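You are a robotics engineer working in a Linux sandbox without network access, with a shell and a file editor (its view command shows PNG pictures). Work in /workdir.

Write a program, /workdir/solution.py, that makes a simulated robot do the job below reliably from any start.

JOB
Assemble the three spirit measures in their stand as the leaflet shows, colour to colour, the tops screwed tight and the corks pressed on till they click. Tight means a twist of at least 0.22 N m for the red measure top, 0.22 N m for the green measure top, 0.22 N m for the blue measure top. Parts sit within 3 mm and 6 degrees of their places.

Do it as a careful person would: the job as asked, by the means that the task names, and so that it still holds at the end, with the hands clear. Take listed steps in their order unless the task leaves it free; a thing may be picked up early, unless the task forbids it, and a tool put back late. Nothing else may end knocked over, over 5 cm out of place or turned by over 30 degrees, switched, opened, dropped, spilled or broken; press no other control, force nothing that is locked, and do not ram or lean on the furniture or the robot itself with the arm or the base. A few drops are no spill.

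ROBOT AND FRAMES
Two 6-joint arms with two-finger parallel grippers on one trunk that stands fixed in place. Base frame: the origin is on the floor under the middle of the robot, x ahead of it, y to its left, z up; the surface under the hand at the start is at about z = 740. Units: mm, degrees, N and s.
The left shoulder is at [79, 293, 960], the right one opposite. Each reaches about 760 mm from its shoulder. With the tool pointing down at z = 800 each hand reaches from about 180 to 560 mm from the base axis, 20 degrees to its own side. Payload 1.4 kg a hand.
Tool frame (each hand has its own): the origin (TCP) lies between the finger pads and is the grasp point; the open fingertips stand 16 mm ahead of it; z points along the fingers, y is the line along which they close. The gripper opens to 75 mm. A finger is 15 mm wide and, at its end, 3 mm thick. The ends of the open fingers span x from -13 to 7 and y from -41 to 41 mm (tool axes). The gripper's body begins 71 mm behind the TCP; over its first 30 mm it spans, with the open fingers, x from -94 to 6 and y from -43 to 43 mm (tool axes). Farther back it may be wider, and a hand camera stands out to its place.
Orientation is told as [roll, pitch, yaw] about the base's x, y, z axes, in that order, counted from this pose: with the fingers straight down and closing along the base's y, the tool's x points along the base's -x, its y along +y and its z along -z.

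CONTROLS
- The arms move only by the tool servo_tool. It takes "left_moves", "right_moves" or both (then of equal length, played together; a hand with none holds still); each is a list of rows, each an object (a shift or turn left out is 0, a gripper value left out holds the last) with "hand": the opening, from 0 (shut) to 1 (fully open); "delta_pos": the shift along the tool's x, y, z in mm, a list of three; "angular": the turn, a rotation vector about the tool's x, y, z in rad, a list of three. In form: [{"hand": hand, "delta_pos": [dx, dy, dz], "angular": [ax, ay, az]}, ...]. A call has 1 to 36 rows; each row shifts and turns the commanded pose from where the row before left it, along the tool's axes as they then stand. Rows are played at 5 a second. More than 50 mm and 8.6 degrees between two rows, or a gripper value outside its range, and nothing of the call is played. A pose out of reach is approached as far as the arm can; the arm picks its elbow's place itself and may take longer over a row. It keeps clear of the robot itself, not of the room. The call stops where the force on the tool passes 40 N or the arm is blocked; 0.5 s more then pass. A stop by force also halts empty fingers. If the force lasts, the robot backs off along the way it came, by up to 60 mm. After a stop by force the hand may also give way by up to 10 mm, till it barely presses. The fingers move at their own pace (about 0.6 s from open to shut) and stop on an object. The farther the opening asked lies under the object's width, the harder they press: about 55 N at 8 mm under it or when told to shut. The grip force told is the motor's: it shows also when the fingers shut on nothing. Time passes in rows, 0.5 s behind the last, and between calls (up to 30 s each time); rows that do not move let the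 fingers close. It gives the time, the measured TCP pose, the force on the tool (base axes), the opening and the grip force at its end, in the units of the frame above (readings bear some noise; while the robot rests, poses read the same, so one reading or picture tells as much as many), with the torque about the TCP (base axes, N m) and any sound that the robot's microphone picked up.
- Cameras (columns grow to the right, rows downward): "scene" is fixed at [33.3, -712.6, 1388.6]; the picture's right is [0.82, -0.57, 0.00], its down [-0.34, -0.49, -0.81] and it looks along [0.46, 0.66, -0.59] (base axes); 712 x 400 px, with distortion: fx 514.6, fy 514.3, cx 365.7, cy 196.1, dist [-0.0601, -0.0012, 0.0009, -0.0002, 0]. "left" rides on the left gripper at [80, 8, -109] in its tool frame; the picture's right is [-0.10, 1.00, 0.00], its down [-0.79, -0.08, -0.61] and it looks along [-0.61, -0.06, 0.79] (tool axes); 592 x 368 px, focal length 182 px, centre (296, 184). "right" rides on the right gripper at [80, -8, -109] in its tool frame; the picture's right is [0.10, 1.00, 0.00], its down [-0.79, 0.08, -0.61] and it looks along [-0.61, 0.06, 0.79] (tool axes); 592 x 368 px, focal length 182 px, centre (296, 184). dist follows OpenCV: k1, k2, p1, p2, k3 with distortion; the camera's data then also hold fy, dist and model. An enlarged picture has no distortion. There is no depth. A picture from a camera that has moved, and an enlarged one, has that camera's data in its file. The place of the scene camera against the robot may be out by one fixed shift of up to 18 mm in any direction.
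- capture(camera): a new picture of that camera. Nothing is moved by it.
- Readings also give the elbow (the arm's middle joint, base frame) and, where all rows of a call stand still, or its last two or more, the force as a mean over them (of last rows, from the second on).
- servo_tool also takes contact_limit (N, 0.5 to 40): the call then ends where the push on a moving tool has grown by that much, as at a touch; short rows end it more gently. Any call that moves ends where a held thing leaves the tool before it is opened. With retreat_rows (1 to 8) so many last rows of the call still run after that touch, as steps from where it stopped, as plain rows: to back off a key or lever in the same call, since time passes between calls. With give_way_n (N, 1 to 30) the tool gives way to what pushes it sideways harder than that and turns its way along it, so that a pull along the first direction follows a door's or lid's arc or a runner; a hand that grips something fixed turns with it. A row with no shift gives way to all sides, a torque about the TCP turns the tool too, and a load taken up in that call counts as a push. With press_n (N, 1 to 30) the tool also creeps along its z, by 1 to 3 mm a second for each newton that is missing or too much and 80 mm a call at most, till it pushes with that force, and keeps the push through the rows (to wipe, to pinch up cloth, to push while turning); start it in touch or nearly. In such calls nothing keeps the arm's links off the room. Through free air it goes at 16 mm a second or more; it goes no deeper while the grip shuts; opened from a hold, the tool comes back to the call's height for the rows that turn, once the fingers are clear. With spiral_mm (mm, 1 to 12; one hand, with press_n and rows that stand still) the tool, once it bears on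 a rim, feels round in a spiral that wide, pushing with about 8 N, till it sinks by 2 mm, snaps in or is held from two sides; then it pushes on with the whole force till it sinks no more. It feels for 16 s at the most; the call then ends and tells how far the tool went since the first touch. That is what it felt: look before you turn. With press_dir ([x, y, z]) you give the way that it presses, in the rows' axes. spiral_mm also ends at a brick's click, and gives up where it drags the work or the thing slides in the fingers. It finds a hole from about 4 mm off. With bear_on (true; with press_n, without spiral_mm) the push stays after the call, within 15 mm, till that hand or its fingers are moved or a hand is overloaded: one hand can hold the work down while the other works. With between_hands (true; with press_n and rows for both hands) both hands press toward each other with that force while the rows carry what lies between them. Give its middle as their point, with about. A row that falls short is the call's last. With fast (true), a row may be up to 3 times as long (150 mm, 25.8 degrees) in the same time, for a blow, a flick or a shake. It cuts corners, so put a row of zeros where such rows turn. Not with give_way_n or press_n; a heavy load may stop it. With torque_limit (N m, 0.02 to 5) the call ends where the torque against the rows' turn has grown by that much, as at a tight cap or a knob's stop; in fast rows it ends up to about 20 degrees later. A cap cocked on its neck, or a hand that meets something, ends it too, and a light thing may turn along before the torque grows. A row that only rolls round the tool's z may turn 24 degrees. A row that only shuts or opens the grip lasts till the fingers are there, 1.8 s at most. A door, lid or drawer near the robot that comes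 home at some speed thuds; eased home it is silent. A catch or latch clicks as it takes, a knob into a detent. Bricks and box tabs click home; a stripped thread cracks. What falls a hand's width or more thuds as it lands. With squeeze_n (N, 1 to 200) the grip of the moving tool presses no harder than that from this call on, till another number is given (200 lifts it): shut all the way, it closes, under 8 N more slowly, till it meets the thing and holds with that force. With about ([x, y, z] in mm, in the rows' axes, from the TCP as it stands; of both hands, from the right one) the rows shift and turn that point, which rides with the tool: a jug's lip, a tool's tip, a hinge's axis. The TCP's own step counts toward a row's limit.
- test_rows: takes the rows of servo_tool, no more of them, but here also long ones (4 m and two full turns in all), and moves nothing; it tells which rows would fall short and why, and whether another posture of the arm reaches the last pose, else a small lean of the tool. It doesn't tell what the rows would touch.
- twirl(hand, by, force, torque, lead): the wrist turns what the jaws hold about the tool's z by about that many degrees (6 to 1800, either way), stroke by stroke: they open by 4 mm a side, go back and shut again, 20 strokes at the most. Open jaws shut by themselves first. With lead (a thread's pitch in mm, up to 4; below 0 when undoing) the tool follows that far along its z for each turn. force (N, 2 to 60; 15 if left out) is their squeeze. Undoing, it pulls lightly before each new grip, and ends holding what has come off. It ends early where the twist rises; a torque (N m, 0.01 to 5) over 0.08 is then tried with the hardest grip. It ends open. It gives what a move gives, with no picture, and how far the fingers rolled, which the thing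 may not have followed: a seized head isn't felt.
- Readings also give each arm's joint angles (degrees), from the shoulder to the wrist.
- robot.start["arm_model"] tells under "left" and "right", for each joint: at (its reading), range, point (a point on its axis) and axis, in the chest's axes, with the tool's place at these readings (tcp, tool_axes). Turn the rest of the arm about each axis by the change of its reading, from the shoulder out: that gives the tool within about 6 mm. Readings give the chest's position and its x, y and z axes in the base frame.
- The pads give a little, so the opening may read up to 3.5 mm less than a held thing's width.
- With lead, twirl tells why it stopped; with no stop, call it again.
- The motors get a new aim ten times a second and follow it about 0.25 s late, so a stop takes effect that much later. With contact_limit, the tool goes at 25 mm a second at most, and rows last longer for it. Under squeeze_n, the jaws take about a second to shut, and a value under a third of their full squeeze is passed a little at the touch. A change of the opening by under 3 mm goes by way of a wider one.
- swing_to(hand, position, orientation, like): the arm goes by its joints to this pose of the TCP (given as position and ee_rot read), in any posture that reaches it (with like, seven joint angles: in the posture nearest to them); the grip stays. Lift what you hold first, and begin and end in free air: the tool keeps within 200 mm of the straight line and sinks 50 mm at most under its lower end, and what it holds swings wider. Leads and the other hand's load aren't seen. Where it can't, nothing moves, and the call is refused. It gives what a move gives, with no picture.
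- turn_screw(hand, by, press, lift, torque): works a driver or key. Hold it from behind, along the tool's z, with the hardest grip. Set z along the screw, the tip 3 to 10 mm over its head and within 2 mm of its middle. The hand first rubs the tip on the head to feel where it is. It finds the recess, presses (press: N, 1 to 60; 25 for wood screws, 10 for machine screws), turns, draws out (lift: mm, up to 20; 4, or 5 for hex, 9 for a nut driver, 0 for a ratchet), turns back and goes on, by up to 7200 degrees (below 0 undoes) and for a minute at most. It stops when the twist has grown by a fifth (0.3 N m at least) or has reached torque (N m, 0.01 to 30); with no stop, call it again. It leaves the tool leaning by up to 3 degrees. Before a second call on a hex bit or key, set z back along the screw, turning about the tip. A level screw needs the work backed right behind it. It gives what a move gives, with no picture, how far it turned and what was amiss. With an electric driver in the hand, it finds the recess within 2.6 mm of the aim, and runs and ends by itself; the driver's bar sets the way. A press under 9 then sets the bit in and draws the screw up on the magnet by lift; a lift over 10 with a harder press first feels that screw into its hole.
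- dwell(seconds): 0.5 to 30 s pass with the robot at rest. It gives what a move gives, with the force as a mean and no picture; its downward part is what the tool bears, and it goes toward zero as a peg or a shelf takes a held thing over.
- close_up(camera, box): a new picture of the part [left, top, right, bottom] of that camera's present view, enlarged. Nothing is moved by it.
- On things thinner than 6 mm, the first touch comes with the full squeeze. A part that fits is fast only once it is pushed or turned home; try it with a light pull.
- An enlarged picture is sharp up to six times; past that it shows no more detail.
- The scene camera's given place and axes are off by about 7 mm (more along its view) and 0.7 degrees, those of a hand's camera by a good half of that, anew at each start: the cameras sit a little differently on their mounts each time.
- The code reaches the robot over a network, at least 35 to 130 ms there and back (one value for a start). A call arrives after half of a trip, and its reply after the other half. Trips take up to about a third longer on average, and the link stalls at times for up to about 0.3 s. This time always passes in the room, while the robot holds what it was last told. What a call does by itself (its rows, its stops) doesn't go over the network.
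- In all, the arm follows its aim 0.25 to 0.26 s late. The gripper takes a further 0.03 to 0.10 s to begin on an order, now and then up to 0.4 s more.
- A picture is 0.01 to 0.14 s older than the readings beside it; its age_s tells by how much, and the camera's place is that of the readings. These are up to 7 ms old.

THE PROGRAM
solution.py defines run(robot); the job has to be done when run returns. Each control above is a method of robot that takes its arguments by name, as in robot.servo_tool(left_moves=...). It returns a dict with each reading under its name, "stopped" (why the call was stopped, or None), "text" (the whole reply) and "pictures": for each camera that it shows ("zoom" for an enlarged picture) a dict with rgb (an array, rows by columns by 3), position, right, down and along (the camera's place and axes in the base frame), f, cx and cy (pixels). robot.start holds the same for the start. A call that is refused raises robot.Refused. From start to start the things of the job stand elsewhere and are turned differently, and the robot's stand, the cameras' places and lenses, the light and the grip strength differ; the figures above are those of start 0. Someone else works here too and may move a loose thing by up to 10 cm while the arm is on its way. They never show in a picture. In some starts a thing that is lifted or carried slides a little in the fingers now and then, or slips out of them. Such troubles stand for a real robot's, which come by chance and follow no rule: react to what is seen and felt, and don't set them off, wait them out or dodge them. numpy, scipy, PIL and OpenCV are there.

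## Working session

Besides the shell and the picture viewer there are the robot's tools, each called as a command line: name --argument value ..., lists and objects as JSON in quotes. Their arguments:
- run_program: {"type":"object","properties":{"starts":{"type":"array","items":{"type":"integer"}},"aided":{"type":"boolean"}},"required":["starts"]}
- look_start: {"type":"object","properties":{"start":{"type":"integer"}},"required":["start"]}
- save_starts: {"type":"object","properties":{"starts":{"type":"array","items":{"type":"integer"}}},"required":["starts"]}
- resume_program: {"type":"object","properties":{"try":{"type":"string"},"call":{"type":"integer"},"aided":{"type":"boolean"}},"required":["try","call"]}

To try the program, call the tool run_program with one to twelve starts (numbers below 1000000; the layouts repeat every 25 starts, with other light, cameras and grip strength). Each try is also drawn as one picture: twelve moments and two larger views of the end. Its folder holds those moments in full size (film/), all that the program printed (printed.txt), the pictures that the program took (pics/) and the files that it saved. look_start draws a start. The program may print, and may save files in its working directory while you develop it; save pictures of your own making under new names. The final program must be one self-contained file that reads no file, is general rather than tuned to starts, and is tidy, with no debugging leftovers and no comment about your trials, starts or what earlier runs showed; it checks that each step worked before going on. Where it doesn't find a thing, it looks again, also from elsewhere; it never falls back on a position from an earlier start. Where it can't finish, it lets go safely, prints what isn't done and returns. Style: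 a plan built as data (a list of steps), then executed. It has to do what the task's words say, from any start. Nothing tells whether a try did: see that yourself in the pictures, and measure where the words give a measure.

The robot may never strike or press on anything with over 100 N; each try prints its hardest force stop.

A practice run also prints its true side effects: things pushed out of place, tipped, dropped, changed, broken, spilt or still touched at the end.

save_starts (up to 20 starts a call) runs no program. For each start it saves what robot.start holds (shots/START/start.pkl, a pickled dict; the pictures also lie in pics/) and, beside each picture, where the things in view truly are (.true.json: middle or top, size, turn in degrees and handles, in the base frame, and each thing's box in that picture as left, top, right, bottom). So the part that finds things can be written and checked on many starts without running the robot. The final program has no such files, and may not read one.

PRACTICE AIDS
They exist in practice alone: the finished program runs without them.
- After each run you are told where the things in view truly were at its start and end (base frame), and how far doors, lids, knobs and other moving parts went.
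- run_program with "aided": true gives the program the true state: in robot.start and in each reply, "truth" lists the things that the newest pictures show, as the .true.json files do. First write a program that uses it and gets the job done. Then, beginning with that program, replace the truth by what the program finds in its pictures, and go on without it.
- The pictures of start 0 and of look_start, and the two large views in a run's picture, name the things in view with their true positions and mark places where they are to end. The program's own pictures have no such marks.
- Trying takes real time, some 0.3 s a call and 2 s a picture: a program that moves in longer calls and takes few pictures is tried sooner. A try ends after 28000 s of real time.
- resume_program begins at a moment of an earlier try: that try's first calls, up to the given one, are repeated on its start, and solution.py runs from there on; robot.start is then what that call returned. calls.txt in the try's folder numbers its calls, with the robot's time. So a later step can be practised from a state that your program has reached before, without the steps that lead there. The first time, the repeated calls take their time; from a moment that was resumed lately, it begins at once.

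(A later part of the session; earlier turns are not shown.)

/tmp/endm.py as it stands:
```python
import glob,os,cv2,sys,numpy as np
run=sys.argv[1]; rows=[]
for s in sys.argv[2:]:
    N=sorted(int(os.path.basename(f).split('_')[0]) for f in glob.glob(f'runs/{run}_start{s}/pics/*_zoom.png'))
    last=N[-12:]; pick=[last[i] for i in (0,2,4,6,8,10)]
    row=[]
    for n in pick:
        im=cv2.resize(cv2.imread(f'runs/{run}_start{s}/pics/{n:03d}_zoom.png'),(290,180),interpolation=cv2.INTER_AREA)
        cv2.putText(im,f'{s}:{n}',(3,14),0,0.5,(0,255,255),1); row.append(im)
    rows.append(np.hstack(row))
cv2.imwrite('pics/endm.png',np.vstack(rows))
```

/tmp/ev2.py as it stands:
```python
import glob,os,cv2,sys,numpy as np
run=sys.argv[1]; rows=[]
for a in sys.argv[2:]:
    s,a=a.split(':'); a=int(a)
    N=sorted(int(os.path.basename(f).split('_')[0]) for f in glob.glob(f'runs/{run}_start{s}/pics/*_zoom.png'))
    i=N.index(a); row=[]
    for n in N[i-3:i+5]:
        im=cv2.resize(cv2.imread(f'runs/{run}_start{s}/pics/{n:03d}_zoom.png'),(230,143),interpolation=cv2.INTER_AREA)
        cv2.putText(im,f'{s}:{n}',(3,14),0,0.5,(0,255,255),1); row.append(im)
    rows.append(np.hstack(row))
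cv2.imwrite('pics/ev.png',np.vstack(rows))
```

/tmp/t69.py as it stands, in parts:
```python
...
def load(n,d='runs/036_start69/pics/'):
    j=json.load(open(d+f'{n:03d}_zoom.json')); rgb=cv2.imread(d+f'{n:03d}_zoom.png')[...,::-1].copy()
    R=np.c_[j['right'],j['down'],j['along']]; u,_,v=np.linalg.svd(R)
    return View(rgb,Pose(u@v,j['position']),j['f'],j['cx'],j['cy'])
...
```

View /workdir/pics/s74.png

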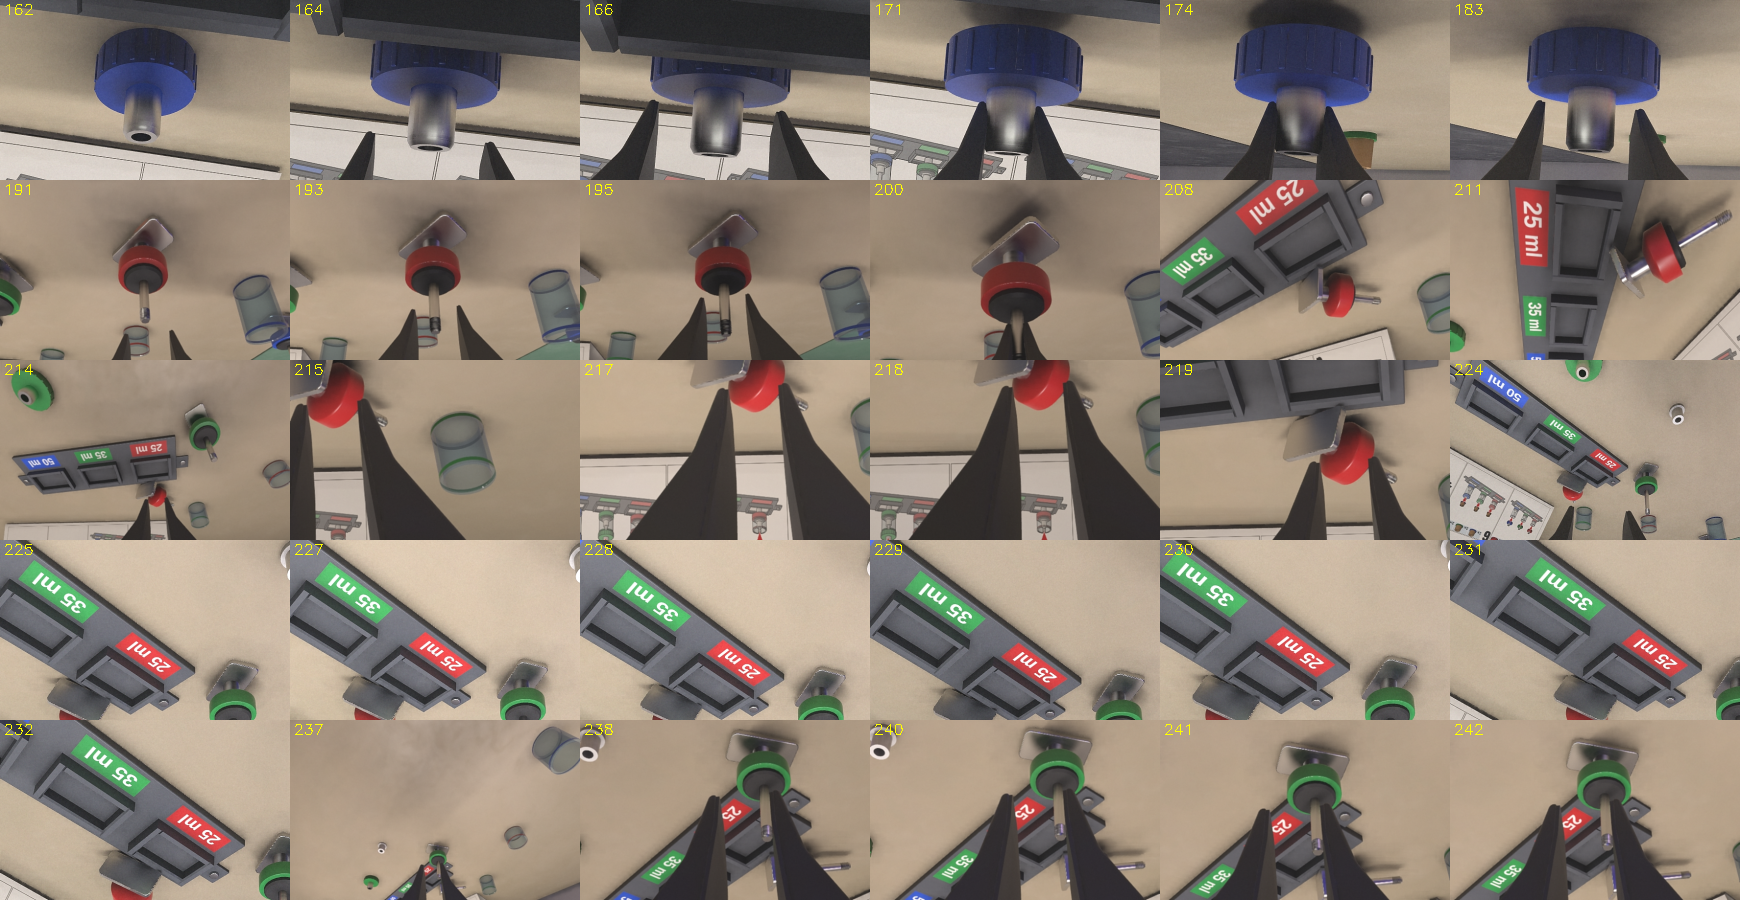

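```bash
cd /workdir; python3 - <<'E'
import json,glob,os,numpy as np,cv2
ev=[]
for d in sorted(glob.glob('runs/037_start*')):
    if d.endswith('74'): continue
    rows=sorted((int(os.path.basename(f).split('_')[0]),json.load(open(f))) for f in glob.glob(d+'/pics/*_zoom.json'))
    H=[j['position'][2]-740 for n,j in rows]
    first=next(i for i in range(25,len(rows)) if max(H[i:i+4])<200 and rows[i][0]>100)
    L=[(n,int(j['f'])) for n,j in rows[first:-12] if j['position'][2]>985 and j['f']<500]
    print(d[5:],L)
    ev+=[f"{d.split('start')[1]}:{n}" for i,(n,f) in enumerate(L) if i==0 or n-L[i-1][0]>25]
os.system('python3 /tmp/ev2.py 037 '+' '.join(ev[:6])+'; python3 /tmp/endm.py 037 72 73 82 91 94')
a,b=cv2.imread('pics/ev.png'),cv2.imread('pics/endm.png')
b=cv2.resize(b,None,fx=0.8,fy=0.8,interpolation=cv2.INTER_AREA); b=np.pad(b,((0,0),(0,a.shape[1]-b.shape[1]),(0,0)))
cv2.imwrite('pics/both.png',np.vstack([a,b])); print(ev)
E
cmp solution.py runs/037_start69/solution.py && cmp solution.py old/final3.py && echo "solution.py is the file that ran"; grep -c "#D" solution.py
```

```text
037_start108 []
037_start69 [(1380, 321)]
037_start70 []
037_start71 []
037_start72 []
037_start73 [(308, 491), (482, 365)]
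037_start75 [(458, 353)]
037_start79 []
037_start82 []
037_start91 []
037_start94 [(405, 315)]
['69:1380', '73:308', '73:482', '75:458', '94:405']
solution.py is the file that ran
0
```

View /workdir/pics/both.png

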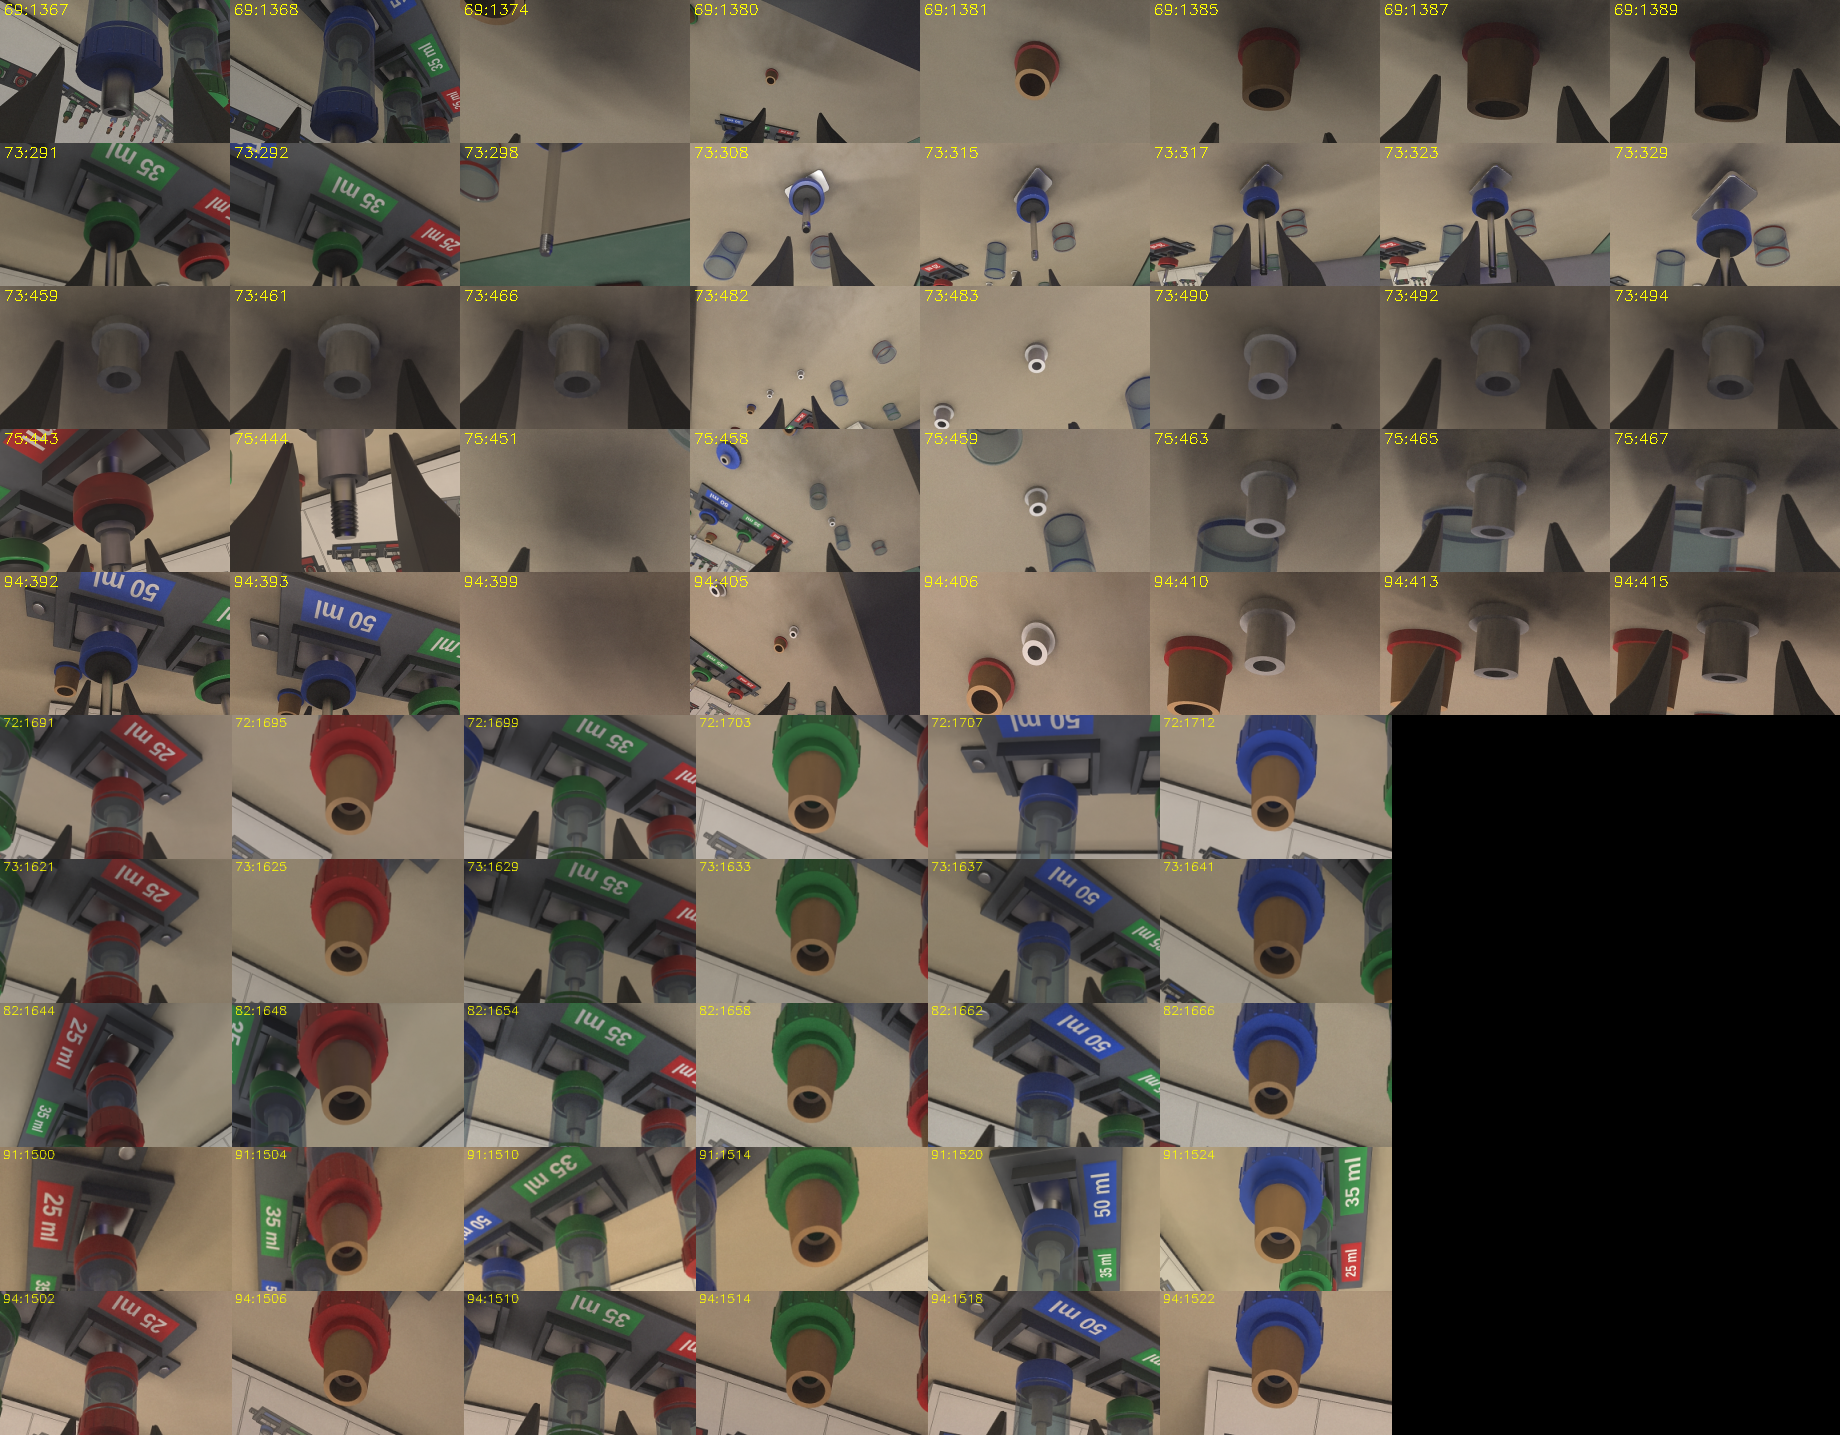

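```bash
cd /workdir && cmp solution.py old/final3.py && echo same_as_tested && python3 -m py_compile solution.py && echo compiles && wc -l solution.py && grep -nE "open\(|pickle|truth|imwrite|\.save\(" solution.py | head
```

```text
same_as_tested
compiles
2261 solution.py
```

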